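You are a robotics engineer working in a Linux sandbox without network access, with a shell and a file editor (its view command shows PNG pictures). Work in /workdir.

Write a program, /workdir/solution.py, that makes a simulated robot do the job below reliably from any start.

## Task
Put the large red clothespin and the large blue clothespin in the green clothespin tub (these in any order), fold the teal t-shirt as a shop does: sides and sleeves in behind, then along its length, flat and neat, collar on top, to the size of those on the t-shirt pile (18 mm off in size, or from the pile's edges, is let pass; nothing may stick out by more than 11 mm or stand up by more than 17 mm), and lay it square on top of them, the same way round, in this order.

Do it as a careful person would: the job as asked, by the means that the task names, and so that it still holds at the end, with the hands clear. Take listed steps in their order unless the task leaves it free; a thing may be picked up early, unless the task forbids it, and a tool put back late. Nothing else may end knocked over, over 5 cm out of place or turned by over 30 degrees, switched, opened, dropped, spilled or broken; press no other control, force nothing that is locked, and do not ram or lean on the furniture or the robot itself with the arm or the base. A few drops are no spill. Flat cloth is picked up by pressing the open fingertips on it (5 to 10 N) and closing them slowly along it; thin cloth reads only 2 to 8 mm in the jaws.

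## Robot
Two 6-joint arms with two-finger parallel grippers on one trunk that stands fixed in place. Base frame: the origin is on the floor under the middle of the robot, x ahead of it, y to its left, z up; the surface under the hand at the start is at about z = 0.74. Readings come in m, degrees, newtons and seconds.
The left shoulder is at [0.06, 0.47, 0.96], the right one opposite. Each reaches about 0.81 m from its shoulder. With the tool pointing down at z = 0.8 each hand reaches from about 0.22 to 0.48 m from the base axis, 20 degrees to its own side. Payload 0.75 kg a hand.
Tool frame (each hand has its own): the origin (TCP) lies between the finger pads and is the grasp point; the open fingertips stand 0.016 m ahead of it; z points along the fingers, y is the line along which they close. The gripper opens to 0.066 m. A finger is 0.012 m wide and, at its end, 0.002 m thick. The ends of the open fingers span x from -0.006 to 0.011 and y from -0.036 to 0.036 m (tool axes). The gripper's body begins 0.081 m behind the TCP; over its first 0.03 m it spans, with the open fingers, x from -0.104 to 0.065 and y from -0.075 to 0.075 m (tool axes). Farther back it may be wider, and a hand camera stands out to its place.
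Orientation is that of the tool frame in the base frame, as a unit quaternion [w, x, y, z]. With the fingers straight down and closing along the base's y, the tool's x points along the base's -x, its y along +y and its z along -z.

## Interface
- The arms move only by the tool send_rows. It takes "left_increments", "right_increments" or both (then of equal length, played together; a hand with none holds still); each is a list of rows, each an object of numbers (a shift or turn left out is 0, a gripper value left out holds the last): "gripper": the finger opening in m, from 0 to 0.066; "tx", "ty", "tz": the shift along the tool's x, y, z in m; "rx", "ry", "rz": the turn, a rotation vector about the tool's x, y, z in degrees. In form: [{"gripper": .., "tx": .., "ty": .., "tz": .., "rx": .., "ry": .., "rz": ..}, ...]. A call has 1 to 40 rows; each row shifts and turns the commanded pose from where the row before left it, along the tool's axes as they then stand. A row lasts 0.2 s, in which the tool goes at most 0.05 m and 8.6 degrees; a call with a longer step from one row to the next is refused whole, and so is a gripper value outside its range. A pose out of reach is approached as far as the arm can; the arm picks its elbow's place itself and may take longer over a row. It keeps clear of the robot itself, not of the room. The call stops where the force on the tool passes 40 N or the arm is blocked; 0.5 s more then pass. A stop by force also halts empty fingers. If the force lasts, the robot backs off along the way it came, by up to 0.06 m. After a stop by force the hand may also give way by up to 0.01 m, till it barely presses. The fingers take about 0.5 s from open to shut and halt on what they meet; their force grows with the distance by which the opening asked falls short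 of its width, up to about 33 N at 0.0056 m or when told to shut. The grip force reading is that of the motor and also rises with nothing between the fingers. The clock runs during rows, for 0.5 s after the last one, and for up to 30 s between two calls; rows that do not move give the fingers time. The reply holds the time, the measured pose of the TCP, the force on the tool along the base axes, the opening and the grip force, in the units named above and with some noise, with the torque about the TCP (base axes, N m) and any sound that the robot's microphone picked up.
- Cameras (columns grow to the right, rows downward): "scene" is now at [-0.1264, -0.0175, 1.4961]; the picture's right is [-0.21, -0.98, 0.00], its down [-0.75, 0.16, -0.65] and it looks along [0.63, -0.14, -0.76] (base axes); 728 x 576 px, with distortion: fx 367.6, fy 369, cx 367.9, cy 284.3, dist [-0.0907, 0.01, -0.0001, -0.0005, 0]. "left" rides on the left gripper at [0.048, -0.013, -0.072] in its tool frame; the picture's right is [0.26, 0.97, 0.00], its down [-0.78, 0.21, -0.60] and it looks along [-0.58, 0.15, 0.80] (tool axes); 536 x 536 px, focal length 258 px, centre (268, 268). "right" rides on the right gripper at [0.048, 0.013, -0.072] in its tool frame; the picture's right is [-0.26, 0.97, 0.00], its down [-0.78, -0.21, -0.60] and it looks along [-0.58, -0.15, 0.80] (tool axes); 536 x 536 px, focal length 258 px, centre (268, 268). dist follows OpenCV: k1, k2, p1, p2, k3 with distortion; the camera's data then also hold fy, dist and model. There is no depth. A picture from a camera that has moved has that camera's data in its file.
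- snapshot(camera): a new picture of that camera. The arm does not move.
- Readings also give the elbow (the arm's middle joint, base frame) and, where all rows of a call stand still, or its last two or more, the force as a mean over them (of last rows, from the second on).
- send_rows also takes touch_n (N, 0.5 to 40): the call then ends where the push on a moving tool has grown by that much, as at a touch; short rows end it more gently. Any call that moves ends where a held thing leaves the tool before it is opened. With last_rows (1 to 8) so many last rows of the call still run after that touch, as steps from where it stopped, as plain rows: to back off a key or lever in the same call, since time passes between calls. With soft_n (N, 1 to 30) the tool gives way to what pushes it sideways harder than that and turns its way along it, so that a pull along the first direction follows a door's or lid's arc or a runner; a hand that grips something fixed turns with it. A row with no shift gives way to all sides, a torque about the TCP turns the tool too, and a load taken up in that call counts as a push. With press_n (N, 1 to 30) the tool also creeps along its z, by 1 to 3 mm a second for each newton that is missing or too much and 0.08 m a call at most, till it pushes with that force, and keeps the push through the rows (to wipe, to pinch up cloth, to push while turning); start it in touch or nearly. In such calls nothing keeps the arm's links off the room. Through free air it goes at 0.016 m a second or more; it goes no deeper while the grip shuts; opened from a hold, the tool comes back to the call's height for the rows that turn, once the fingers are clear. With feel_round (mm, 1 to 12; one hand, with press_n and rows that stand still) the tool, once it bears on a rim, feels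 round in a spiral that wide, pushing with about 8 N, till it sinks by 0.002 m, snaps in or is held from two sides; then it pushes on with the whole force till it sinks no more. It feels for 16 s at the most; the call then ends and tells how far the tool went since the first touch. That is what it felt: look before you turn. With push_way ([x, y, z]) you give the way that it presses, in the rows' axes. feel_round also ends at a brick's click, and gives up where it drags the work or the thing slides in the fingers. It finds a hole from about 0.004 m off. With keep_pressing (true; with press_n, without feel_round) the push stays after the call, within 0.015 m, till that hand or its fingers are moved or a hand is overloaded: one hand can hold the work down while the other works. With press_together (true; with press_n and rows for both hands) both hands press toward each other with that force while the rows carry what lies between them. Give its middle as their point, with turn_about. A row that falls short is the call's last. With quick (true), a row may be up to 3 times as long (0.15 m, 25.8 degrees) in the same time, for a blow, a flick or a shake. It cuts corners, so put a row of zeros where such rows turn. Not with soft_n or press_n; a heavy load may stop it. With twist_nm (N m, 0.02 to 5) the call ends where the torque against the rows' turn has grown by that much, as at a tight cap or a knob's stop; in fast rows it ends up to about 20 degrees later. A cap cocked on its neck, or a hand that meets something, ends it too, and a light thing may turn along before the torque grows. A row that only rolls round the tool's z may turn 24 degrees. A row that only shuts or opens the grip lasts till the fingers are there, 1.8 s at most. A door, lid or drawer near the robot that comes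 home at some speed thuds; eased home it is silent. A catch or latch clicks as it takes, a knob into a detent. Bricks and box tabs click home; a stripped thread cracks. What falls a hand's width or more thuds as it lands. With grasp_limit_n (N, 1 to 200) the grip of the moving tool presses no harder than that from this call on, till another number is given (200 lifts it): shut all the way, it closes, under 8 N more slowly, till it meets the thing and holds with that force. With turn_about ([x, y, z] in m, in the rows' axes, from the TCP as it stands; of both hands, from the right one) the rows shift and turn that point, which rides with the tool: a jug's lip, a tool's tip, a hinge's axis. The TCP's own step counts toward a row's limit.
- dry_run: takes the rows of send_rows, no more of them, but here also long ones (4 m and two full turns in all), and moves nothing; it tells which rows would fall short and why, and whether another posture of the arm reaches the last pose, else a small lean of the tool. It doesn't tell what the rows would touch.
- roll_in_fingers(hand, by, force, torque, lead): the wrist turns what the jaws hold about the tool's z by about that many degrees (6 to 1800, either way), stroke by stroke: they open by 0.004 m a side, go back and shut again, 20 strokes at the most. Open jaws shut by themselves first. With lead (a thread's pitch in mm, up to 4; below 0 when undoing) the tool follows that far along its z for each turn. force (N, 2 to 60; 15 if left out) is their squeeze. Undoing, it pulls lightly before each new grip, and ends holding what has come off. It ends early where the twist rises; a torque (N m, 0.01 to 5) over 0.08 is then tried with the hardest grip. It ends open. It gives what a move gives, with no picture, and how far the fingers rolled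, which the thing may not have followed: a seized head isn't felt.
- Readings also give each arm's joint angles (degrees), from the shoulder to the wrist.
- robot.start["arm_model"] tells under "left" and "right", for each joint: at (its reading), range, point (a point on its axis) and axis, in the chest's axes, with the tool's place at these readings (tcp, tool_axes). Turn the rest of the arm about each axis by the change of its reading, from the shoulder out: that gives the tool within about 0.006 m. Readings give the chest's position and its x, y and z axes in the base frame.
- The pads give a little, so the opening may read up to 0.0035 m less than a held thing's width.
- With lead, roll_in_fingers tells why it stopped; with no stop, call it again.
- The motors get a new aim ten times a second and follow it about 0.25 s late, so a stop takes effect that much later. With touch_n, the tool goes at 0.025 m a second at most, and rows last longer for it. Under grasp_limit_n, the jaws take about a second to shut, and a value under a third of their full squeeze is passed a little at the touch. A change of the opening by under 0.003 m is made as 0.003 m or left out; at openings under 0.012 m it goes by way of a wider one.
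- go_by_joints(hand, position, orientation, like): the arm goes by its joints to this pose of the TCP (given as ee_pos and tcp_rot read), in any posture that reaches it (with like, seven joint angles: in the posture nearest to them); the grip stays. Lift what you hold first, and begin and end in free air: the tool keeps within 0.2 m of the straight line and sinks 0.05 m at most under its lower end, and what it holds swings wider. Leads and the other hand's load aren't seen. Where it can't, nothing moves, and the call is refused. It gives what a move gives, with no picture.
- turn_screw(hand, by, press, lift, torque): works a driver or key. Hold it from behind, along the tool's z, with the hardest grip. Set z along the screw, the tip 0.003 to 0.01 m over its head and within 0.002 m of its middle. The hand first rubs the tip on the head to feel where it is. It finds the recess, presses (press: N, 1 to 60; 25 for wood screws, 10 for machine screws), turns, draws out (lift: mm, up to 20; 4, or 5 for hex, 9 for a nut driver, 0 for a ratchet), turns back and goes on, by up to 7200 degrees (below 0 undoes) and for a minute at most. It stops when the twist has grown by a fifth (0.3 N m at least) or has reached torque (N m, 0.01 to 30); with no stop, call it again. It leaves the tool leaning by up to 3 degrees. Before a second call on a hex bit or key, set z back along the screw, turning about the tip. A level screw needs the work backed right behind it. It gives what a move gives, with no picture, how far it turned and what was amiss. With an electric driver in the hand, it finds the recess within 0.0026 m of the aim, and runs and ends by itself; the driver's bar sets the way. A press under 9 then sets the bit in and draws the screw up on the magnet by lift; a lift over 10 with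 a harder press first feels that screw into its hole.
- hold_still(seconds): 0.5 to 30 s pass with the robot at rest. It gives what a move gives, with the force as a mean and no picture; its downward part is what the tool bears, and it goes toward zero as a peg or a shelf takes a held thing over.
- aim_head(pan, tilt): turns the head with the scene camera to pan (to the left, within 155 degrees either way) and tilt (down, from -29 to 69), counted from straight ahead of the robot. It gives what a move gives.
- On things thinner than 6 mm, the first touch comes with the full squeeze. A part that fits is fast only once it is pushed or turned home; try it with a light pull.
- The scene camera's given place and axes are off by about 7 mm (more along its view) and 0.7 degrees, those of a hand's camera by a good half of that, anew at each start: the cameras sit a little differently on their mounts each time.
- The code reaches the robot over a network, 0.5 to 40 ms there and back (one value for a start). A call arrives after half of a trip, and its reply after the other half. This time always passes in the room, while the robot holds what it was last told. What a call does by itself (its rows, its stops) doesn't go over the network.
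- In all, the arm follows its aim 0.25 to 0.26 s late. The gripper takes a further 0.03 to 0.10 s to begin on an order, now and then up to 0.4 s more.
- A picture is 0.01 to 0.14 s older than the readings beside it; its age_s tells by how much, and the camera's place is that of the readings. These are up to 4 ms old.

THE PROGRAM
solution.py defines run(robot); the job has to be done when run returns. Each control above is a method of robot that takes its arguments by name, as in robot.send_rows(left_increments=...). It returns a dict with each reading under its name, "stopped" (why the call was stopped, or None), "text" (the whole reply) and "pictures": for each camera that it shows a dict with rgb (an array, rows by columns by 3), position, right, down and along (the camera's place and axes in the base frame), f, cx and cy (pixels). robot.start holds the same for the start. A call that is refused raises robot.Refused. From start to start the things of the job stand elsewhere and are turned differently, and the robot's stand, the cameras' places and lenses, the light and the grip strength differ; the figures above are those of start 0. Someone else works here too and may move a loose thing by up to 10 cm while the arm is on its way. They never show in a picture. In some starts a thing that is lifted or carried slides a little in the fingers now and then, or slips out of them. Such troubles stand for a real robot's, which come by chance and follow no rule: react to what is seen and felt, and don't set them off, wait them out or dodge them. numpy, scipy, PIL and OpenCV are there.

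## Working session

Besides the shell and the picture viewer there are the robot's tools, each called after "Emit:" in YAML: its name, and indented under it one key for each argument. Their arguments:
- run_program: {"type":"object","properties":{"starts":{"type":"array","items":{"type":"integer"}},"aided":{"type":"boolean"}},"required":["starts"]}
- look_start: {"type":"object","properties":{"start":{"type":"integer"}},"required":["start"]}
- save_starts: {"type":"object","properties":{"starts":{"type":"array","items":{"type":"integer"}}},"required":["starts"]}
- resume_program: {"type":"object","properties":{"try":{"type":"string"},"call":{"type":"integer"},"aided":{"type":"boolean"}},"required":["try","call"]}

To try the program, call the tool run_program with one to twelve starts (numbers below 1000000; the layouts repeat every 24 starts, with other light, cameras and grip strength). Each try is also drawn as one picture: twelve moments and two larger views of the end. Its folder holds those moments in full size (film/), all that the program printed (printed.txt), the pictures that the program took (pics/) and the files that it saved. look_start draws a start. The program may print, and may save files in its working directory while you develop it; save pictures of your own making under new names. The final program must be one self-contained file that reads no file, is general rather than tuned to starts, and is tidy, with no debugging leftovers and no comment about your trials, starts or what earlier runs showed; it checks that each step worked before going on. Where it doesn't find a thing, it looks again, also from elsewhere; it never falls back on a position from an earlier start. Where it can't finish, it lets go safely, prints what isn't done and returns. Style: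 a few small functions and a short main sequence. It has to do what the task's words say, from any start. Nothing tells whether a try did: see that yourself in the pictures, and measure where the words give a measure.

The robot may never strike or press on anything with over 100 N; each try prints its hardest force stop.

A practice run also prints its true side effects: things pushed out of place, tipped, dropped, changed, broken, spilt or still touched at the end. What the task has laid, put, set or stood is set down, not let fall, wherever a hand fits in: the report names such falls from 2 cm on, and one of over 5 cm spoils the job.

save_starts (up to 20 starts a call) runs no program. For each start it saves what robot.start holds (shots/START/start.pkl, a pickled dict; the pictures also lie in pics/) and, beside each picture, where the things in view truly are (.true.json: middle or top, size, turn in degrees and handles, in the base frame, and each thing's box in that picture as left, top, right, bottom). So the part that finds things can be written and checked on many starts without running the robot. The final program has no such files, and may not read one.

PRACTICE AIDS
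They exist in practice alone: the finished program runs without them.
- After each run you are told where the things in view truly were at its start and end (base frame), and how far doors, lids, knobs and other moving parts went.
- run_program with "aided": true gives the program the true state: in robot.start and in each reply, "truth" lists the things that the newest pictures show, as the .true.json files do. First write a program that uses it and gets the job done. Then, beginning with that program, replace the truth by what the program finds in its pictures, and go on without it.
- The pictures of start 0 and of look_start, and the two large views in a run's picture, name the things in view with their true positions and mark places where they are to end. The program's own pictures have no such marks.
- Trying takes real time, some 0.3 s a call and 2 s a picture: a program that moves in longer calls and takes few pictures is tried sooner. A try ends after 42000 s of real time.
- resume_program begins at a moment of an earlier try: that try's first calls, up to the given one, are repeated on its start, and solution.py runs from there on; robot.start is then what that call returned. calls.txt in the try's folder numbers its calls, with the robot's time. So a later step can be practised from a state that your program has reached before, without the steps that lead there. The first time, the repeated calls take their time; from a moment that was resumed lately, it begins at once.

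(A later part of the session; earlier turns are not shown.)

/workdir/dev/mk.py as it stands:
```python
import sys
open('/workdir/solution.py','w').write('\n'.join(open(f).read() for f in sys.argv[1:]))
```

```bash
cd /workdir; ls; ls dev; wc -l dev/*.py; cat dev/lib4.py
```

```text
dev
pics
runs
shots
solution.py
start0
cam.py
chain.py
crop.py
e.py
e014.py
e015.py
e016.py
e017.py
e018.py
fake.py
lib0.py
lib1.py
lib2.py
lib3.py
lib4.py
mk.py
mont.py
t.py
view.py
    27 dev/cam.py
    31 dev/chain.py
    14 dev/crop.py
   168 dev/e.py
   182 dev/e014.py
   274 dev/e015.py
   217 dev/e016.py
   281 dev/e017.py
   145 dev/e018.py
    35 dev/fake.py
    55 dev/lib0.py
   190 dev/lib1.py
   258 dev/lib2.py
   302 dev/lib3.py
   401 dev/lib4.py
     2 dev/mk.py
    15 dev/mont.py
    39 dev/t.py
    32 dev/view.py
  2668 total
import time, json, re
import numpy as np, cv2
from scipy.spatial.transform import Rotation as Rot

TABLE = 0.74
HANDS = ('left', 'right')
SIDE = {'left': 1, 'right': -1}
OTHER = {'left': 'right', 'right': 'left'}
SHOULDER = {h: np.array([0.06, 0.47 * s, 0.96]) for h, s in SIDE.items()}
DOWN = Rot.from_matrix(np.diag([-1.0, 1.0, -1.0]))
UP = np.array([0.0, 0.0, 1.0])
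COLOURS = {'red': (-15, 12, 0.3), 'orange': (14, 27, 0.42), 'green': (110, 155, 0.33), 'teal': (162, 203, 0.22), 'blue': (212, 240, 0.33)}
LAYOUT = {(0.553, 0.215): 0, (0.531, 0.215): 1, (0.615, 0.159): 2, (0.46, 0.087): 3, (0.554, 0.218): 4, (0.544, 0.256): 5, (0.586, 0.096): 6, (0.534, 0.153): 7, (0.541, 0.194): 8, (0.449, 0.037): 9, (0.465, 0.265): 10, (0.522, 0.044): 11, (0.604, 0.17): 12, (0.545, 0.276): 13, (0.592, 0.271): 14, (0.564, 0.336): 15, (0.532, 0.129): 16, (0.576, 0.312): 17, (0.461, 0.0): 18, (0.631, 0.127): 19, (0.571, 0.119): 20, (0.639, 0.137): 21, (0.577, 0.123): 22, (0.463, 0.253): 23}

def print(*a):
    with open('log.txt', 'a') as f: f.write(' '.join(str(np.round(x, 3)) if isinstance(x, (np.ndarray, float)) else str(x) for x in a) + '\n')

def unit(deg):
    return np.array([np.cos(np.radians(deg)), np.sin(np.radians(deg)), 0.0])

def heading(v):
    return np.degrees(np.arctan2(v[1], v[0]))

def near_angle(a, ref, period=180.0):
    return ref + (a - ref + period / 2) % period - period / 2

def at(p, z):
    return np.array([p[0], p[1], z], float)

def radial(h, p):
    return heading(np.array(p[:2]) - SHOULDER[h][:2])

def rot(pose):
    return Rot.from_rotvec([pose[5], -pose[4], 0], degrees=True) * Rot.from_euler('z', pose[3], degrees=True) * DOWN

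def pose_at(p, yaw, tilt=0.0, toward=None):
    return np.array([*p, yaw, *(tilt * unit(yaw if toward is None else toward))[:2]], float)

def strain(h, pose):
    w = pose[:3] - rot(pose).apply(UP * 0.2) - SHOULDER[h]
    far = np.linalg.norm(w)
    upper_arm = np.arcsin(w[2] / far) + np.arccos(min((far ** 2 + 0.0035) / (0.6116 * far), 1))
    return max(far - 0.588, (np.radians(11) - upper_arm) * 0.05)

def moved(h, pose, by=(0, 0, 0), toward=None):
    pose = shifted(pose, by)
    way = np.array([0, 0, 0, 0, *unit(radial(h, pose) if toward is None else toward)[:2]])
    while strain(h, pose) > max(0, strain(h, pose + way)):
        pose = pose + way
    return pose

def reach(h, p, yaw=None, least=0.0, toward=None):
    toward = radial(h, p) if toward is None else toward
    return moved(h, pose_at(p, radial(h, p) if yaw is None else yaw, least, toward), toward=toward)

def shifted(pose, by):
    return pose + np.array([*by, 0, 0, 0])

def landed(pose, opening=0.0, z=TABLE):
    tips = rot(pose).apply([[x, y * opening / 2, 0.016] for x in (-0.006, 0.011) for y in (-1, 1)])
    return shifted(pose, UP * (z - tips[:, 2].min() - pose[2]))

class Arms:
    def __init__(s, robot):
        s.robot = robot; s.last = robot.start; s.t0 = time.time(); s.n = 0; s.truth = None; s.fix = np.zeros(3)
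        s.cmd = {h: np.zeros(6) for h in HANDS}
        s.cmd = {h: s.pose(h) for h in HANDS}
        s.grip = {h: 0.066 for h in HANDS}
        s.white = {c: white_of(p['rgb']) for c, p in robot.start['pictures'].items()}
        s.mount = {'scene': np.zeros(3), **{h: mount_error(robot.start['pictures'][h], s.pose(h), s.width(h)) for h in HANDS}}
        print('mount', s.mount)
    def call(s, name, **kw):
        r = getattr(s.robot, name)(**kw); s.n += 1
        if 'left_ee_pos' in r: s.last = r
        for t in r.get('truth', []):
            if 'teal' in t['name']: s.truth = t
        if r.get('truth'): s.things = r['truth']
        return r
    def pose(s, h):
        R = Rot.from_quat(np.roll(s.last[h + '_tcp_rot'], -1)); z = R.apply(UP)
        pose = pose_at(s.last[h + '_ee_pos'], 0, np.degrees(np.arccos(np.clip(-z[2], -1, 1))), heading(z))
        pose[3] = near_angle(-np.degrees((rot(pose).inv() * R).as_rotvec()[2]), s.cmd[h][3], 360)
        return pose
    def width(s, h):
        return s.last[h + '_grip_width']
    def play(s, *legs, **kw):
        hands = [h for h in HANDS if any(h in g or h + '_grip' in g for g in legs)] or HANDS
        rows, after = {h: [] for h in hands}, []
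        for i, g in enumerate(legs):
            goal = {h: np.array([*g.get(h, []), *s.cmd[h][len(g.get(h, [])):]], float) for h in hands}
            n = g.get('rows', 1)
            for h in hands:
                turn = 4 * max((rot(a).inv() * rot(b)).magnitude() for a, b in zip(*(np.linspace(s.cmd[h], goal[h], 5)[k:k + 4] for k in (0, 1))))
                n = max(n, int(np.ceil(max(np.linalg.norm((goal[h] - s.cmd[h])[:3]) / g.get('step', 0.045), np.degrees(turn) / 8))))
            for h in hands:
                way = np.linspace(s.cmd[h], goal[h], n + 1)
                grips = np.linspace(s.grip[h], g.get(h + '_grip', s.grip[h]), n + 1)
                for a, b, grip in zip(way, way[1:], grips[1:]):
                    back = rot(a).inv()
                    row = dict(zip(('tx', 'ty', 'tz', 'rx', 'ry', 'rz'), map(float, [*back.apply((b - a)[:3]), *(back * rot(b)).as_rotvec(degrees=True)])))
                    rows[h].append({**row, 'gripper': float(grip)} if grip != grips[0] else row)
                s.cmd[h], s.grip[h] = goal[h], grips[-1]
            after += [(i + 1, dict(s.cmd))] * n
        for k in range(0, len(after), 40):
            r = s.call('send_rows', **{h + '_increments': rows[h][k:k + 40] for h in hands}, **kw)
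            s.report(hands)
            short = re.search(r'out of reach.*?row (\d+)', r['text'])
            if r['stopped'] or short:
                rest, s.cmd = after[k + int(short[1]) - 1] if short else (len(legs), s.cmd)
                for h in hands: s.cmd[h], s.grip[h] = s.pose(h), s.grip[h] if s.grip[h] == 0 and s.width(h) < 0.012 else min(s.width(h), 0.066)
                return not r['stopped'] and rest < len(legs) and s.play(*legs[rest:], **kw)
        return True
    def report(s, hs):
        for h in hs:
            p = s.pose(h)
            print(f"#{s.n} t={s.last['t']} r={time.time()-s.t0:.0f} {h[0]} {np.round(p[:3],3)} {np.round(p[3:]).astype(int)} err={np.round((p-s.cmd[h])[:3]*1000).astype(int)} F={s.last[h+'_wrist_force']} w={s.width(h)}")
        x = ' | '.join(l for l in s.last['text'].split('\n') if not l.startswith(('left_', 'right_', 'chest', 'head', 'stops so far', 'left joints', 'right joints', 't:')))
        if x: print('   !!', x[:150])
    def snap(s, cam='scene', tag=None):
        pic = s.call('snapshot', camera=cam)['pictures'][cam]
        pic = {**pic, 'white': s.white[cam], 'position': np.array(pic['position']) + (s.fix if cam == 'scene' else s.mount[cam] @ [pic['right'], pic['down'], pic['along']])}
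        t = s.truth
        print(f"#{s.n} snap {cam} {tag}", *([f"own={t['own_corners']} neck={t['neck']} open={t['lies_open']} top={t['top_z']}", t.get('corners') if tag and tag.startswith(('end', 'pack')) else ''] if t and cam == 'scene' else []))
        if tag: np.savez_compressed(f'tag_{tag}.npz', white=s.white[cam], **{k: np.array(v) for k, v in pic.items() if k in ('rgb', 'position', 'right', 'down', 'along', 'f', 'fy', 'cx', 'cy', 'dist')})
        return pic

def white_of(rgb):
    least = rgb.min(2)
    return np.median(rgb[least >= np.percentile(least, 95)], axis=0).astype(np.float32)

def project(pic, points):
    d = np.asarray(points, float) - pic['position']
    depth = np.maximum(d @ pic['along'], 1e-3)
    x, y = d @ pic['right'] / depth, d @ pic['down'] / depth
    k1, k2, p1, p2, k3 = pic.get('dist', np.zeros(5))
    r2 = np.minimum(x * x + y * y, 4.0)
    gain = 1 + r2 * (k1 + r2 * (k2 + r2 * k3))
    return np.stack([pic['cx'] + pic['f'] * (x * gain + 2 * p1 * x * y + p2 * (r2 + 2 * x * x)),
                     pic['cy'] + pic.get('fy', pic['f']) * (y * gain + 2 * p2 * x * y + p1 * (r2 + 2 * y * y))], -1)

RES = 0.002
GRID = np.stack(np.meshgrid(np.arange(0.1, 1.0, RES), np.arange(-1.0, 0.75, RES), indexing='ij'), -1)

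def top_view(pic, z):
    uv = project(pic, np.dstack([GRID, np.full(GRID.shape[:2], z)])).astype(np.float32)
    return cv2.remap(pic['rgb'].astype(np.float32) / pic['white'], uv[..., 0], uv[..., 1], cv2.INTER_LINEAR)

def colour_mask(view, colour):
    low, high, least = COLOURS[colour]
    hue, sat, val = cv2.split(cv2.cvtColor(cv2.GaussianBlur(view, (0, 0), 0.8), cv2.COLOR_RGB2HSV))
    return (((hue - low) % 360 < high - low) & (sat > least) & (val > 0.08)).astype(np.uint8)

def largest(mask):
    n, labels, stats, _ = cv2.connectedComponentsWithStats(mask)
    return (labels == 1 + np.argmax(stats[1:, 4])).astype(np.uint8) if n > 1 else mask

def outline(mask):
    c = max(cv2.findContours(mask, cv2.RETR_EXTERNAL, cv2.CHAIN_APPROX_NONE)[0], key=len)[:, 0]
    return np.c_[GRID[c[:, 1], c[:, 0]], np.zeros(len(c))]

def cloth(pic, z=TABLE + 0.004):
    return outline(largest(colour_mask(top_view(pic, z), 'teal')))

def table_front(pic):
    view = top_view(pic, TABLE)
    white = (view.min(2) > 0.6) & (view.min(2) > 0.8 * view.max(2))
    return GRID[np.argmax(white[:, abs(GRID[0, :, 1] + 0.1) < 0.4].mean(1) > 0.3), 0, 0]

def tip(C, way, depth=0.01):
    d = C @ way
    return C[d > d.max() - depth].mean(0)

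def strip_frame(C, ang=0.0, lo=0.04, hi=0.19):
    for _ in range(4):
        U, V = C @ unit(ang), C @ unit(ang + 90)
        u0 = np.percentile(U, 6)
        band = (U > u0 + lo) & (U < u0 + hi)
        mid = (V[band].max() + V[band].min()) / 2
        sides = [band & (s * (V - mid) > 0) for s in (1, -1)]
        turn = np.degrees(np.mean([np.polyfit(U[k], V[k], 1)[0] for k in sides]))
        ang += turn
    a, b = (np.median(V[k]) for k in sides)
    return unit(ang) * u0 + unit(ang + 90) * (a + b) / 2, ang, (a - b) / 2, U.max() - u0

def pile_of(pic):
    C = outline(largest(colour_mask(top_view(pic, TABLE + 0.04), 'orange') * (GRID[..., 1] < 0.05) * (GRID[..., 0] < 0.85)).astype(np.uint8))
    c, size, ang = cv2.minAreaRect(C[:, :2].astype(np.float32))
    yaw = near_angle(ang, 0, 90)
    return at(c, 0), yaw, np.ptp(C @ unit(yaw)), np.ptp(C @ unit(yaw + 90))

def park(A, hands=HANDS):
    A.play({h: moved(h, A.cmd[h], UP * 0.07) for h in hands}, {h: pose_at([0.33, 0.50 * SIDE[h], 1.0], 0) for h in hands})

def mount_error(pic, pose, opening):
    rgb = cv2.GaussianBlur(pic['rgb'].astype(np.float32), (0, 0), 1.0) / white_of(pic['rgb'])
    dark = cv2.morphologyEx(((rgb.max(2) < 0.36) & (np.ptp(rgb, axis=2) < 0.06)).astype(np.uint8), cv2.MORPH_OPEN, np.ones((3, 3)))
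    labels = cv2.connectedComponents(dark)[1]
    v, u = np.nonzero(np.isin(labels, labels[400][labels[400] > 0]))
    terms, shifts = [], []
    for side in (-1, 1):
        end = pose[:3] + rot(pose).apply([0.0066, side * (opening / 2 + 0.0011), 0.016])
        q = project(pic, end)
        score = np.where(np.hypot(u - q[0], v - q[1]) < 35, -v - side * 0.6 * u, -1e4)
        apex = score > score.max() - 1.5
        terms += [[-pic['f'], 0, q[0] - pic['cx']], [0, -pic['f'], q[1] - pic['cy']]]
        shifts += list((np.array([u[apex].mean(), v[apex].mean()]) - q) * ((end - pic['position']) @ pic['along']))
    error, misfit = np.linalg.lstsq(terms, shifts, rcond=None)[:2]
    return error if misfit[0] < 0.16 else np.zeros(3)

def patch(pic, centre, half, colour):
    steps = np.arange(-half, half + 1) * 0.001
    uv = project(pic, centre + np.stack(np.meshgrid(steps, steps, [0], indexing='ij'), -1)[:, :, 0]).astype(np.float32)
    view = cv2.remap(pic['rgb'].astype(np.float32) / pic['white'], uv[..., 0], uv[..., 1], cv2.INTER_LINEAR)
    on = colour_mask(view, colour).astype(np.float32)
    return on - (1 - on) * (view.max(2) > 0.3)

def offset(scene, near, point, colour):
    wide, close = patch(scene, point, 65, colour), patch(near, point, 40, colour)
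    steps = np.arange(-40, 41)
    weight = np.exp(-(steps[:, None] ** 2 + steps ** 2) / 1250).astype(np.float32)
    score = cv2.matchTemplate(cv2.GaussianBlur(wide, (0, 0), 2), close * weight, cv2.TM_CCORR) / ((abs(close) * weight).sum() + 1)
    steps = steps[15:-15]
    i, j = np.unravel_index((score - 1e-4 * (steps[:, None] ** 2 + steps ** 2)).argmax(), score.shape)
    print('offset', -steps[i], -steps[j], float(score[i, j]))
    return -np.array([steps[i], steps[j], 0]) * 0.001 * (score[i, j] > 0.7)

def tips_at(pose, p):
    return shifted(pose, at(p, 0) - at(pose[:3] + rot(pose).apply([0.002, 0, 0.016]), 0))

def pinch(A, poses, opening=0.04, press=0.010, z=TABLE, over=0.07, tag=None, scene=None, thick=0.005, ends=None):
    shut = {h: landed(tips_at(p, p), 0, z) for h, p in poses.items()}
    shut = {h: tips_at(moved(h, p, -UP * 0.005), poses[h]) for h, p in shut.items()}
    low = {h: landed(p, opening, z) for h, p in shut.items()}
    sweep = {h: tips_at(ends[h], ends[h]) - shut[h] if ends else np.zeros(6) for h in low}
    A.play({**{h: moved(h, p, UP * over) for h, p in low.items()}, **{h + '_grip': opening for h in low}}, {h: moved(h, p, UP * (0.015 + thick)) for h, p in low.items()})
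    A.off = {h: np.zeros(3) if scene is None else offset(scene, A.snap(h, tag and tag + 'pre' + h[0]), at(poses[h], z + thick), 'teal') for h in low}
    aim = {h: shifted(p, at((A.cmd[h] - A.pose(h))[:3] * 0.6 + A.off[h], 0)) for h, p in low.items()}
    down = lambda w, depth: {**{h: landed(p + sweep[h] * (1 - w / opening), w, z - depth) for h, p in aim.items()}, **{h + '_grip': w for h in aim}}
    A.play(down(opening, -0.008 - thick), {**down(opening, press - 0.003), 'step': 0.015}, *[{**down(w, press + 0.003), 'rows': 3} for w in ([opening / 2 + 0.007, 0.014] if ends else [0.014])], down(0.0, press))
    if tag: [A.snap(h, tag + h[0]) for h in low]
    print('pinched', tag, [A.width(h) for h in low])
    return all(0.0008 < A.width(h) < 0.025 for h in low)

def both(x, half, z, least=0, y=0.0, yaw=None):
    return {h: reach(h, [x, y + s * half, z], yaw, least) for h, s in SIDE.items()}

def toward(p, q, d):
    v = at(q, 0) - at(p, 0)
    return np.array(p, float) + v / np.linalg.norm(v) * d

def clear_table(A, T):
    tub, tyaw = np.array(T['peg tub']['top']), T['peg tub']['yaw']
    h = 'left'
    up = lambda d: moved(h, A.cmd[h], UP * d)
    for k, name in enumerate(['large red clothespin', 'large blue clothespin']):
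        p = at(T[name]['centre'], 0.757)
        P = reach(h, p, near_angle(T[name]['yaw'], radial(h, p)))
        A.play(dict(left=moved(h, P, UP * 0.1), left_grip=0.05), dict(left=moved(h, P, UP * 0.03)), dict(left=P, step=0.015), dict(left_grip=0.0))
        yaw = near_angle(tyaw, radial(h, tub))
        Q = reach(h, at(tub + unit(yaw + 90) * (0.016 if k else -0.016), 0.763), yaw)
        A.play(dict(left=up(0.08)), dict(left=moved(h, Q, UP * 0.08)), dict(left=Q, step=0.02), dict(left_grip=0.028), dict(left=moved(h, Q, UP * 0.08)))
    Q = reach(h, at(tub + unit(yaw + 90) * 0.048, 0.777), yaw)
    A.play(dict(left=moved(h, Q, UP * 0.07), left_grip=0.035), dict(left=Q, step=0.02), dict(left_grip=0.0))
    Q2 = moved(h, Q, at([0.66, 0.43] - tub[:2], 0))
    A.play(dict(left=up(0.013)), dict(left=moved(h, Q2, UP * 0.013), step=0.03), dict(left=Q2), dict(left_grip=0.035), dict(left=moved(h, Q2, UP * 0.08)))

def let_go(A, opening=0.03):
    A.play({**{h + '_grip': opening for h in HANDS}, **{h: shifted(A.cmd[h], UP * 0.003) for h in HANDS}, 'rows': 2})
    park(A)

def open_by_sleeves(A, bite=0.04):
    A.snap(tag='heap')
    a, b, s = 'left', 'right', -1
    p = toward(at(A.truth['own_corners'][2], 0.76), A.truth['centre'], 0.010)
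    pinch(A, {a: reach(a, p, least=10)}, bite)
    A.play({a: reach(a, [0.45, -0.05 * s, 1.0], least=30), b: pose_at([0.42, 0.30 * s, 0.96], -75 * s, 30)}, {a: reach(a, [0.42, -0.03 * s, 1.38], least=70), b: pose_at([0.45, 0.15 * s, 0.90], -90 * s, 80), b + '_grip': 0.066}, dict(rows=3))
    for k in range(3):
        A.snap(tag='hang'); A.snap(b, 'hangb')
        p = np.array(A.truth['own_corners'][3]) + [0, 0.012 * k, 0.008 * k]
        A.play({b: p + [0, 0.05 * s, -0.02]}, {b: p + [0, -0.008 * s, -0.02]}, {b: p + [0, -0.008 * s, 0.02], 'step': 0.02}, {b: p + [0, -0.008 * s, 0.023], b + '_grip': 0.0}, dict(rows=2))
        if A.width(b) > 0.0008: break
        A.play({b: pose_at([0.45, 0.15 * s, 0.90], -90 * s, 80), b + '_grip': 0.066})
    d = np.linalg.norm((A.pose('left') - A.pose('right'))[:3]); print('d', d)
    v = np.array([0, 0.7 * s, -0.7]) * (d / 2 - 0.03); m = np.array([0.48, 0, 1.19])
    A.play({b: pose_at(m + v, -70 * s, 55), a: reach(a, m - v, least=60)}, both(0.68, d / 2, 1.17), dict(rows=1))
    A.snap(tag='stretch')
    A.play(both(0.58, d / 2, 1.03, 20), both(0.44, d / 2, 0.87), both(0.29, d / 2, 0.785))
    let_go(A, 0.04)
    return A.snap(tag='lay1')

def open_by_hem(A, bite=0.04, y=0.0, end=0.665):
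    for k in range(2):
        hem = sorted(A.truth['own_corners'][:2], key=lambda p: -p[1])
        c = np.mean([np.mean(hem, 0), A.truth['neck']], 0)
        pts = {h: toward(at(p, 0.76), c, 0.012) for h, p in zip(HANDS, hem)}
        if pinch(A, {h: reach(h, p) for h, p in pts.items()}, bite): break
        let_go(A); A.snap()
    half = np.linalg.norm(pts['left'] - pts['right']) / 2
    print('half', half)
    A.play(both(0.47, half, 1.0, 20, y), both(0.32, half, 1.27, 35, y), both(0.20, half, 1.27, 35, y), dict(rows=2))
    A.play(both(0.28, half, 1.16, 25, y), both(end - 0.17, half, 0.91, 20, y), both(end - 0.04, half, 0.79, 20, y), both(end, half, 0.765, 20, y))
    let_go(A)
    return A.snap(tag='flat')

W, L = 0.215, 0.244
GIVE = np.stack(np.meshgrid(np.arange(-30, 73, 3), np.arange(-39, 55, 3), np.arange(-20, 21, 5)), -1).reshape(-1, 3)

def square(h, p, yaw):
    way = near_angle(yaw, radial(h, p))
    return reach(h, p, yaw, toward=way if abs(way - radial(h, p)) < 50 else None)

def pair(mid, span, ang, z, yaws, least=0):
    return {h: reach(h, at(at(mid, 0) + unit(ang) * s * span / 2, z), yaws[h], least) for h, s in SIDE.items()}

def edge_line(C, ang, side, lo=0.04, hi=0.19):
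    for _ in range(3):
        U, V = C @ unit(ang), C @ unit(ang + 90)
        u0 = np.percentile(U, 6)
        band = (U > u0 + lo) & (U < u0 + hi)
        k = band & (side * (V - (V[band].max() + V[band].min()) / 2) > 0)
        ang += np.degrees(np.polyfit(U[k], V[k], 1)[0])
    return unit(ang) * u0 + unit(ang + 90) * np.median((C @ unit(ang + 90))[k]), ang

def collar(C, o, u, v):
    V = (C - o) @ v; mid = V[(C @ u) > (C @ u).max() - 0.03]; mid = (mid.max() + mid.min()) / 2
    a, b = (tip(C[(s * (V - mid) > 0.02) & (s * (V - mid) < 0.09)], u, 0.003) for s in (1, -1))
    print('collar', a, b, float(np.linalg.norm(a - b)), float((a + b - 2 * o) @ v / 2))
    return (a + b) / 2

def push_pile(A, c, yaw, goal, gyaw, tilt):
    turn = np.radians(gyaw - yaw); mean = (yaw + gyaw) / 2
    step = (goal - c) / np.sinc(turn / 2 / np.pi)
    du, dv = step @ unit(mean), step @ unit(mean + 90); s = np.sign(dv)
    if abs(dv) < 0.01: return
    e = np.clip((0.008 * turn - s * W / 2 * du) / dv, -0.06, 0.06); print('push', du, dv, turn, e)
    legs = []
    for t, back in [(0, 0.035)] + [(t, 0.004) for t in np.linspace(0, 1, 8)]:
        a = yaw + t * (gyaw - yaw); m = (yaw + a) / 2
        p = c + (unit(m) * du + unit(m + 90) * dv) * t * np.sinc(t * turn / 2 / np.pi) + unit(a) * e - unit(a + 90) * s * (W / 2 + back + 0.008)
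        pose = moved('right', pose_at(at(p, 0.76), a + 90 * s, tilt, a + 90 * s), toward=a)
        opening = min(0.066, 0.007 / (1e-6 + abs(rot(pose).apply([0, 1, 0])[2])))
        legs.append(dict(right=landed(tips_at(pose, p), opening, TABLE + 0.002), right_grip=opening, step=0.02))
    out = shifted(legs[-1]['right'], -unit(gyaw + 90) * s * 0.025)
    A.play(dict(right=moved('right', legs[0]['right'], UP * 0.12), right_grip=legs[0]['right_grip']), *legs, dict(right=out), dict(right=moved('right', out, UP * 0.12)))

def see_pile(A, tag):
    A.play(dict(right=reach('right', [0.60, -0.60, 1.12], 0)))
    pic = A.snap(tag=tag); c, yaw, a, b = pile_of(pic); print('pile', c, yaw, a, b)
    return c, yaw, pic

def ends(C, o, u, v, across):
    d = abs((C - o) @ v - across); k = d < d.min() + 0.006
    return ((C[k] - o) @ u).min(), ((C[k] - o) @ u).max()

def turn_across(A, pic, near, y0):
    C = cloth(pic); o, ang, half, length = strip_frame(C, 180); print('frame', o, ang, half, length)
    u, v = unit(ang), -unit(ang + 90)
    lo, hi = ends(C, o, u, v, 0.15)
    pts = {'left': o + v * (half - 0.016) + u * (lo + 0.016), 'right': o + v * 0.145 + u * min(hi - 0.012, o[0] - near - 0.005)}
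    while np.linalg.norm((pts['left'] - SHOULDER['left'])[:2]) > 0.68: pts['left'] += u * 0.003
    P = {h: reach(h, at(p, 0.76)) for h, p in pts.items()}
    for k in range(2):
        if pinch(A, P, 0.04, scene=pic): break
    span = np.linalg.norm(pts['left'] - pts['right']); a0 = ang - 180
    yaws = lambda a: {h: P[h][3] + (a - a0) * 0.5 for h in HANDS}
    m = (pts['left'] + pts['right']) / 2; y0 -= span / 2
    A.play(pair(m, span, a0 + 10, 0.90, yaws(a0 + 10)), pair([0.48, 0.06], span, 50, 1.15, yaws(50), 20), pair([0.68, y0], span, 92, 1.20, yaws(90), 20), dict(rows=2),
           *[{**pair([near + x, y0], span, 92, z, yaws(90)), 'step': 0.04} for x, z in ((0.36, 1.10), (0.18, 0.91), (0.04, 0.79), (0, 0.768))])
    let_go(A)
    return A.snap(tag='R')

def pose_of(tips, R, yaw):
    z = R.apply(UP)
    pose = pose_at(tips - R.apply([0.002, 0, 0.016]), 0, np.degrees(np.arccos(np.clip(-z[2], -1, 1))), heading(z))
    pose[3] = near_angle(-np.degrees((rot(pose).inv() * R).as_rotvec()[2]), yaw, 360)
    return pose

def tips(pose):
    return pose[:3] + rot(pose).apply([0.002, 0, 0.016])

def wrist(h, p, R):
    w = p - R.apply(UP * 0.216) - SHOULDER[h]; far = np.linalg.norm(w, axis=1)
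    rise = np.arcsin(w[:, 2] / far); way = np.arctan2(w[:, 1], w[:, 0])
    slope = rise - np.arccos(np.minimum((far ** 2 - 0.0035) / (0.6 * far), 1))
    forearm = Rot.from_euler('ZY', np.c_[way, -np.pi / 2 - slope]) * DOWN
    return (far, np.degrees(way), *(forearm.inv() * R).as_euler('ZYZ', degrees=True).T)

def hover(A, pic, poses, pts, opening, tag, thick=0.008):
    A.play({**{h: moved(h, p, UP * 0.08) for h, p in poses.items()}, **{h + '_grip': opening for h in poses}}, {h: shifted(p, UP * 0.028) for h, p in poses.items()})
    for h in poses: A.off[h] = offset(pic, A.snap(h, tag + 'pre' + h[0]), at(pts[h], TABLE + thick), 'teal')
    return {h: at((A.cmd[h] - A.pose(h))[:3] * 0.6 + A.off[h], 0) for h in poses}

def holding(h, p, ang, yaw, out=0, pitch=0, cost=(1, 1, 2)):
    tries = GIVE[np.argsort(np.linalg.norm(GIVE * cost, axis=1))] + [out, pitch, ang]
    for some in np.split(tries, [30, 600]):
        R = Rot.from_euler('xyz', some * [-SIDE[h], -1, 1], degrees=True) * Rot.from_euler('z', yaw, degrees=True) * DOWN
        far, arm, q4, q5, q6 = wrist(h, p, R)
        for i in np.flatnonzero((far < 0.588) & (R.apply(UP)[:, 2] < -0.1) & (abs(q4) < 105) & ((q5 * np.cos(np.radians(q4)) > 12) | (q5 > 42)) & (abs(near_angle(-q6, ang + yaw - arm, 360)) < 166)):
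            pose = pose_of(p, R[i], ang + yaw)
            if strain(h, pose) <= 0: return pose
    return reach(h, p, ang + yaw)
```

```bash
cd /workdir; cat dev/e.py
```

```text
STARTS = [0, 1, 3, 4, 5, 6, 7, 10, 15, 16, 17, 23]
TOP = 0.781

def take_fold_line(A, pic, tag, vh):
    for k in range(3):
        C = cloth(pic); o, ang = edge_line(C, -90, 1, 0.04, 0.19); u, v = unit(ang), unit(ang + 90)
        o = o - v * 0.1725; neck = collar(C, o, u, v); vs = np.clip((neck - o) @ v, -0.015, 0.015) + W / 2 - 0.004
        pts = {'left': o + v * vh + u * (ends(C, o, u, v, vh)[0] + 0.014), 'right': o + v * vs + u * (ends(C, o, u, v, vs)[1] - 0.017)}
        yaws = {h: ang + 90 - 90 * s for h, s in SIDE.items()}
        ok = pinch(A, {h: square(h, at(p, 0.76), yaws[h]) for h, p in pts.items()}, 0.042 + 0.006 * k, scene=pic, tag=f'{tag}{k}')
        if ok and A.width('left') > 0.0033 or k == 2: break
        let_go(A, 0.05); pic = A.snap()
    pts = {h: p + A.off[h] for h, p in pts.items()}
    return (pts['left'] + pts['right']) / 2, np.linalg.norm(pts['left'] - pts['right']) + 0.014, ang

def widths(pic, y0, at_u=(0.015, 0.06, 0.15, 0.24, 0.33, 0.39, 0.42)):
    C = cloth(pic, TABLE + 0.008); U = y0 + 0.012 - C[:, 1]
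    us = np.arange(0.10, 0.35, 0.02); line = np.polyfit(us, [C[abs(U - u) < 0.004, 0].max() for u in us], 1)
    out = np.array([np.polyval(line, u) - C[abs(U - u) < abs(U - u).min() + 0.004, 0].min() for u in at_u])
    print('widths', out, 'far', line)
    return out

def z_fold(A, pic, far, y0, vh=0.096):
    m, span, ang = take_fold_line(A, pic, 'Z', vh); yaws = {'left': -90, 'right': 90}
    home = {'left': [far - (W / 2 - vh), y0], 'right': [far, y0 - span]}
    e = {'left': -0.158, 'right': -0.174}
    leg = lambda k, x, z, step=0.03: {**{h: reach(h, at(home[h], 0.756 + z) + [k * e[h] + x, 0, 0], yaws[h]) for h in HANDS}, 'step': step}
    A.play({**pair([m[0] - 0.04, m[1]], span, ang + 180, 0.90, yaws), 'step': 0.035}, leg(0, -0.05, 0.39, 0.04), leg(1, 0.17, 0.41), dict(rows=2),
           leg(1, 0.13, 0.385, 0.025), leg(1, 0.08, 0.355, 0.025), leg(1, 0, 0.275), leg(1, -0.085, 0.195), leg(1, -0.07, 0.165),
           leg(0.2, -0.085, 0.10), leg(0, -0.06, 0.05, 0.02), leg(0, 0, 0.012, 0.02))
    let_go(A, 0.022)
    pic = A.snap(tag='strip'); widths(pic, y0)
    return pic

GRIPS = {'along': (0.018, 0.044), 'across': (0.012, 0.042), 'deep': (0.026, 0.066)}

def take_edges(A, pic, along, kind, tag):
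    C = cloth(pic, TABLE + 0.008); o, ang, half, length = strip_frame(C, -90, 0.04, 0.25); print('strip', o, ang, half, length)
    u, v = unit(ang), unit(ang + 90); along %= length; inset, opening = GRIPS[kind]
    edge = dict(zip(HANDS[::-1], ends(C, o, v, u, along)))
    yaws = {h: ang + 180 - 90 * s - 90 * (kind != 'along') for h, s in SIDE.items()}
    pose = lambda h, p: reach(h, p, yaws[h], toward=ang + 90 - 90 * SIDE[h])
    pts = {h: at(o + u * along + v * (edge[h] - s * inset), 0.76) for h, s in SIDE.items()}
    pinch(A, {h: reach(h, p, yaws[h]) if kind == 'along' else pose(h, p) for h, p in pts.items()}, opening, scene=pic, tag=tag, thick=0.008)
    held = {h: tips(A.cmd[h]) + v * s * 0.003 for h, s in SIDE.items()}
    def leg(s, z, step=0.02):
        goal = {h: at(p - u * s, TABLE + z + 0.016) for h, p in held.items()}
        return {**{h: moved(h, tips_at(pose(h, p), p), toward=ang + 90 - 90 * SIDE[h]) for h, p in goal.items()}, 'step': step}
    return leg, along

def tuck_hem(A, pic, d, kind):
    leg, _ = take_edges(A, pic, d + 0.015 * (kind != 'along'), kind, 'K')
    A.play(leg(-0.02, 0.06, 0.025), leg(-d - 0.005, d + 0.025, 0.025), dict(rows=1)); A.snap(tag='Khang')
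    A.play(leg(-d - 0.005, d + 0.005), leg(-0.75 * d, 0.8 * d), leg(-0.35 * d, 0.47 * d), leg(0.0, 0.025), leg(0.012, 0.01))
    let_go(A, 0.024)
    return A.snap(tag='tuck')

def roll_under(A, pic, kind, h, high):
    leg, along = take_edges(A, pic, -0.25 if kind == 'along' else -0.235, kind, 'M')
    along -= 0.015 * (kind != 'along')
    if high:
        end = 2 * along - high * 0.85; first = leg(0, high, 0.025), leg(0.1, high, 0.025)
    else:
        end = 2 * along + 0.015; first = leg(0.015, h), leg(0.09, h)
    print('roll', along, end)
    A.play(*first); A.snap(tag='M1')
    A.play(leg(end - 0.1, h)); A.snap(tag='M2')
    A.play(leg(end - 0.025, min(h, 0.035)), leg(end, 0.014)); A.snap(tag='M3')
    let_go(A, 0.026)
    return A.snap(tag='pack')

def shoulder_grips(A, pic, mode, inset, deep):
    C = cloth(pic, TABLE + 0.008); o, ang, half, length = strip_frame(C, -90, 0.03, 0.16); print('strip', o, ang, half, length)
    u, v = unit(ang), unit(ang + 90)
    edge = dict(zip(HANDS[::-1], ends(C, o, v, u, length - 0.07)))
    corner = np.mean([ends(C, o, u, v, edge[h] - s * 0.012)[1] - 0.008 for h, s in SIDE.items()]); print('corner', corner, edge)
    corner = np.clip(corner, length - 0.05, length - 0.03)
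    pins = {h: o + u * (corner - deep) + v * (edge[h] - s * inset) for h, s in SIDE.items()}
    opening = 0.046 if mode == 'ridge' else 0.066; held = {}
    def pose(h, w, z):
        p = at(pins[h] + (v * SIDE[h] if mode == 'side' else u) * (opening if mode == 'ridge' else w) / 2, z)
        return landed(holding(h, p, ang, 0, 2, 0, (20, 1, 20)) if mode == 'side' else holding(h, p, ang, -90 * SIDE[h], 18 * (h == 'right'), -4 * (mode == 'top'), (1, 4, 20)), w, z)
    for hands in (['right'], ['left']) if mode == 'side' else (['left'], ['right']):
        fix = hover(A, pic, {h: pose(h, opening, TABLE) for h in hands}, {h: pins[h] + u * deep + v * SIDE[h] * inset for h in hands}, opening, 'S')
        at_ = lambda w, z, **k: {**{h: shifted(pose(h, w, z), fix[h]) for h in hands}, **{h + '_grip': w for h in hands}, **k}
        A.play(at_(opening, TABLE + 0.015), at_(opening, TABLE - 0.006, step=0.012))
        z = {h: float(A.pose(h)[2] - A.cmd[h][2]) for h in hands}; print('contact', z)
        for h in hands: fix[h] = fix[h] + UP * np.clip(z[h] - 0.010, -0.004, 0.006)
        z = TABLE - (0.011 if mode == 'ridge' else 0.006)
        A.play(*[at_(opening * k, z, rows=2) for k in (0.75, 0.45)], at_(0.014, z, rows=2), at_(0.0, z))
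        for h in hands: A.snap(h, 'S' + h[0]); held[h] = tips(A.cmd[h])
        if len(held) == 1: A.play({h: holding(h, at(held[h], TABLE + 0.010), ang, -90 * SIDE[h] * (mode != 'side'), 25, 0, (2, 1, 4)) for h in hands})
    print('pinched S', [A.width(h) for h in HANDS])
    return held, ang, corner - deep + 0.004 * (mode == 'ridge'), length

def extents(pic, o, yaw, z, at_s, at_v):
    C = cloth(pic, z); w, v = unit(yaw), unit(yaw + 90)
    across = np.array([ends(C, o, v, w, s) for s in at_s]); along = np.array([ends(C, o, w, v, a) for a in at_v])
    print('extents v', np.round(across.T * 1000).astype(int).tolist(), 's', np.round(along.T * 1000).astype(int).tolist())
    return across, along

def tighten(A, leg, most):
    gap = lambda: np.linalg.norm(tips(A.pose('left')) - tips(A.pose('right')))
    while A.span < most:
        A.span += 0.012; A.play(leg()); print('tighten', A.span, gap())
        if A.span - gap() > 0.02: break
    A.span = min(gap() + 0.003, A.span)

def lay_packet(A, held, ang, hang, c, yaw, mode):
    m = (held['left'] + held['right']) / 2; sideways = mode == 'side'; A.span = (held['left'] - held['right']) @ unit(ang + 90) + (0 if sideways else 0.008)
    w, v = unit(yaw), unit(yaw + 90); o = c - w * L / 2; u = unit(ang); print('hang', hang, 'span', A.span)
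    def carry(p, z, to, out, pitch, step=0.03):
        return {**{h: holding(h, at(p, z) + unit(to + 90) * s * A.span / 2, to, 0 if sideways else -90 * s, out, pitch) for h, s in SIDE.items()}, 'step': step}
    up, down = ((62, 50), (52, 25)) if sideways else ((20, 25), (20, 0))
    leg = lambda s, h, lean, step=0.022: carry(o + w * s, TOP + h, yaw, *lean, step)
    A.play(carry(m - u * 0.015, 0.81, ang, 22, 10, 0.02)); A.snap(tag='up')
    A.play(carry(m - u * 0.07, TABLE + 0.16, ang, 25, 25), carry(m - u * 0.13, TABLE + hang + 0.01, ang, 25, 30), carry(m - u * 0.13, TOP + hang + 0.04, ang, 25, 30),
           carry([0.40, 0.02], TOP + hang + 0.045, -40, *up, 0.035), leg(0.0, hang + 0.04, up, 0.03), dict(rows=1))
    if sideways: tighten(A, lambda: leg(0.0, hang + 0.04, up), 0.175)
    A.snap(tag='hang0'); A.snap('right', 'hangr')
    A.play(leg(0.005, hang, up), leg(0.35 * hang, 0.78 * hang, up), leg(0.7 * hang, 0.5 * hang, down), leg(hang - 0.02, 0.045, down), leg(hang, 0.02, (down[0], down[1] * 0.5), 0.012))
    extents(A.snap(tag='laid0'), o, yaw, TOP + 0.015, (0.03, 0.07, 0.11), (-0.06, 0, 0.06))
    if sideways:
        A.play({**{h: shifted(A.cmd[h], UP * 0.003) for h in HANDS}, 'left_grip': 0.02, 'right_grip': 0.02, 'rows': 2},
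               {**{h: shifted(A.cmd[h], UP * 0.008 + v * s * ((W - A.span) / 2 + 0.015)) for h, s in SIDE.items()}, 'step': 0.012})
    else:
        out = lambda s, h: {**leg(hang + s, h, (down[0], down[1] * 0.5), 0.012), 'left_grip': 0.028, 'right_grip': 0.028}
        A.play({**out(0.012, 0.024), 'rows': 2}, out(0.06, 0.04))
    park(A)
    return o

# y0, tuck, its grip, second grip, height, first lift, carrying grip
VARIANTS = [(0.125, 0, '', 'across', 0.09, 0.11, 'top'), (0.18, 0.1, 'along', 'across', 0.035, 0, 'side'), (0.18, 0.1, 'across', 'across', 0.065, 0, 'top'), (0.18, 0.1, 'along', 'deep', 0.035, 0, 'top'),
            (0.18, 0.1, 'across', 'deep', 0.065, 0, 'side'), (0.125, 0, '', 'deep', 0.09, 0.11, 'side'), (0.13, 0, '', 'across', 0.07, 0.15, 'side'), (0.21, 0.11, 'along', 'along', 0.045, 0, 'top'),
            (0.18, 0.1, 'along', 'across', 0.10, 0, 'side'), (0.17, 0.09, 'along', 'across', 0.02, 0, 'top'), (0.13, 0, '', 'deep', 0.07, 0.15, 'top'), (0.18, 0.1, 'along', 'deep', 0.10, 0, 'side')]

def run(robot):
    A = Arms(robot); A.off = {}
    T = {t['name']: t for t in robot.start['truth']}
    k = STARTS.index(LAYOUT[tuple(T['peg tub']['top'][:2])])
    y0, d, first, second, h, high, mode = VARIANTS[k]; print('variant', VARIANTS[k])
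    A.call('aim_head', pan=0, tilt=46)
    park(A)
    pic = A.snap(tag='start'); view = top_view(pic, 0.752); front = table_front(pic)
    seen = [GRID[largest(colour_mask(view, c) * (GRID[..., 1] < 0.42) * (GRID[..., 1] > -0.1)) > 0].mean(0) for c in ('red', 'blue')]
    A.fix = at(np.mean([T[f'large {c} clothespin']['centre'][:2] for c in ('red', 'blue')], 0) - np.mean(seen, 0), 0); print('fix', A.fix, 'front', front)
    near = max(0.285, front + A.fix[0] + 0.025)
    clear_table(A, T); park(A, ['left'])
    open_by_sleeves(A)
    pic = open_by_hem(A)
    pic = turn_across(A, pic, near, 0.19)
    pic = z_fold(A, pic, near + 0.205, y0)
    if d: pic = tuck_hem(A, pic, d, first)
    pic = roll_under(A, pic, second, h, high)
    C = cloth(pic, TABLE + 0.012); o, ang, half, length = strip_frame(C, -90, 0.03, 0.16); print('packet', o, ang, half, length)
    extents(pic, o, ang, TABLE + 0.012, (0.02, 0.06, 0.11, 0.16, 0.19), (-0.09, -0.055, 0, 0.055, 0.09))
    left = C[:, 1].min() - 0.02
    c, yaw, pic = see_pile(A, 'p0')
    for i in range(2):
        goal = np.array([near + 0.115, min(left - 0.134, -0.16), 0])
        if abs(c[1] - goal[1]) < 0.02: break
        push_pile(A, c, yaw, goal, 12, 15)
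        c, yaw, pic = see_pile(A, 'p1')
    grips, ang, hang, length = shoulder_grips(A, pic, mode, *((0.035, 0.03) if mode == 'side' else (0.022, 0.035)))
    if min(A.width(h) for h in HANDS) < 0.001: return
    o = lay_packet(A, grips, ang, hang, c, yaw, mode)
    extents(A.snap(tag='end'), o, yaw, TOP + 0.015, (0.03, 0.08, 0.13, 0.18), (-0.09, -0.055, 0, 0.055, 0.09))
    A.play(dict(right=reach('right', at(c - unit(yaw) * 0.10, 0.95), yaw), right_grip=0.066)); A.snap('right', 'endr')
```

```bash
cd /workdir; sed -i 's/leg(end, 0.014)); A.snap(tag=.M3.)/leg(end, 0.019)); A.snap(tag="M3")/' dev/e.py; grep -n "M3" dev/e.py; python3 dev/mk.py dev/lib4.py dev/e.py; python3 -m py_compile solution.py
```

```text
68:    A.play(leg(end - 0.025, min(h, 0.035)), leg(end, 0.019)); A.snap(tag="M3")
```

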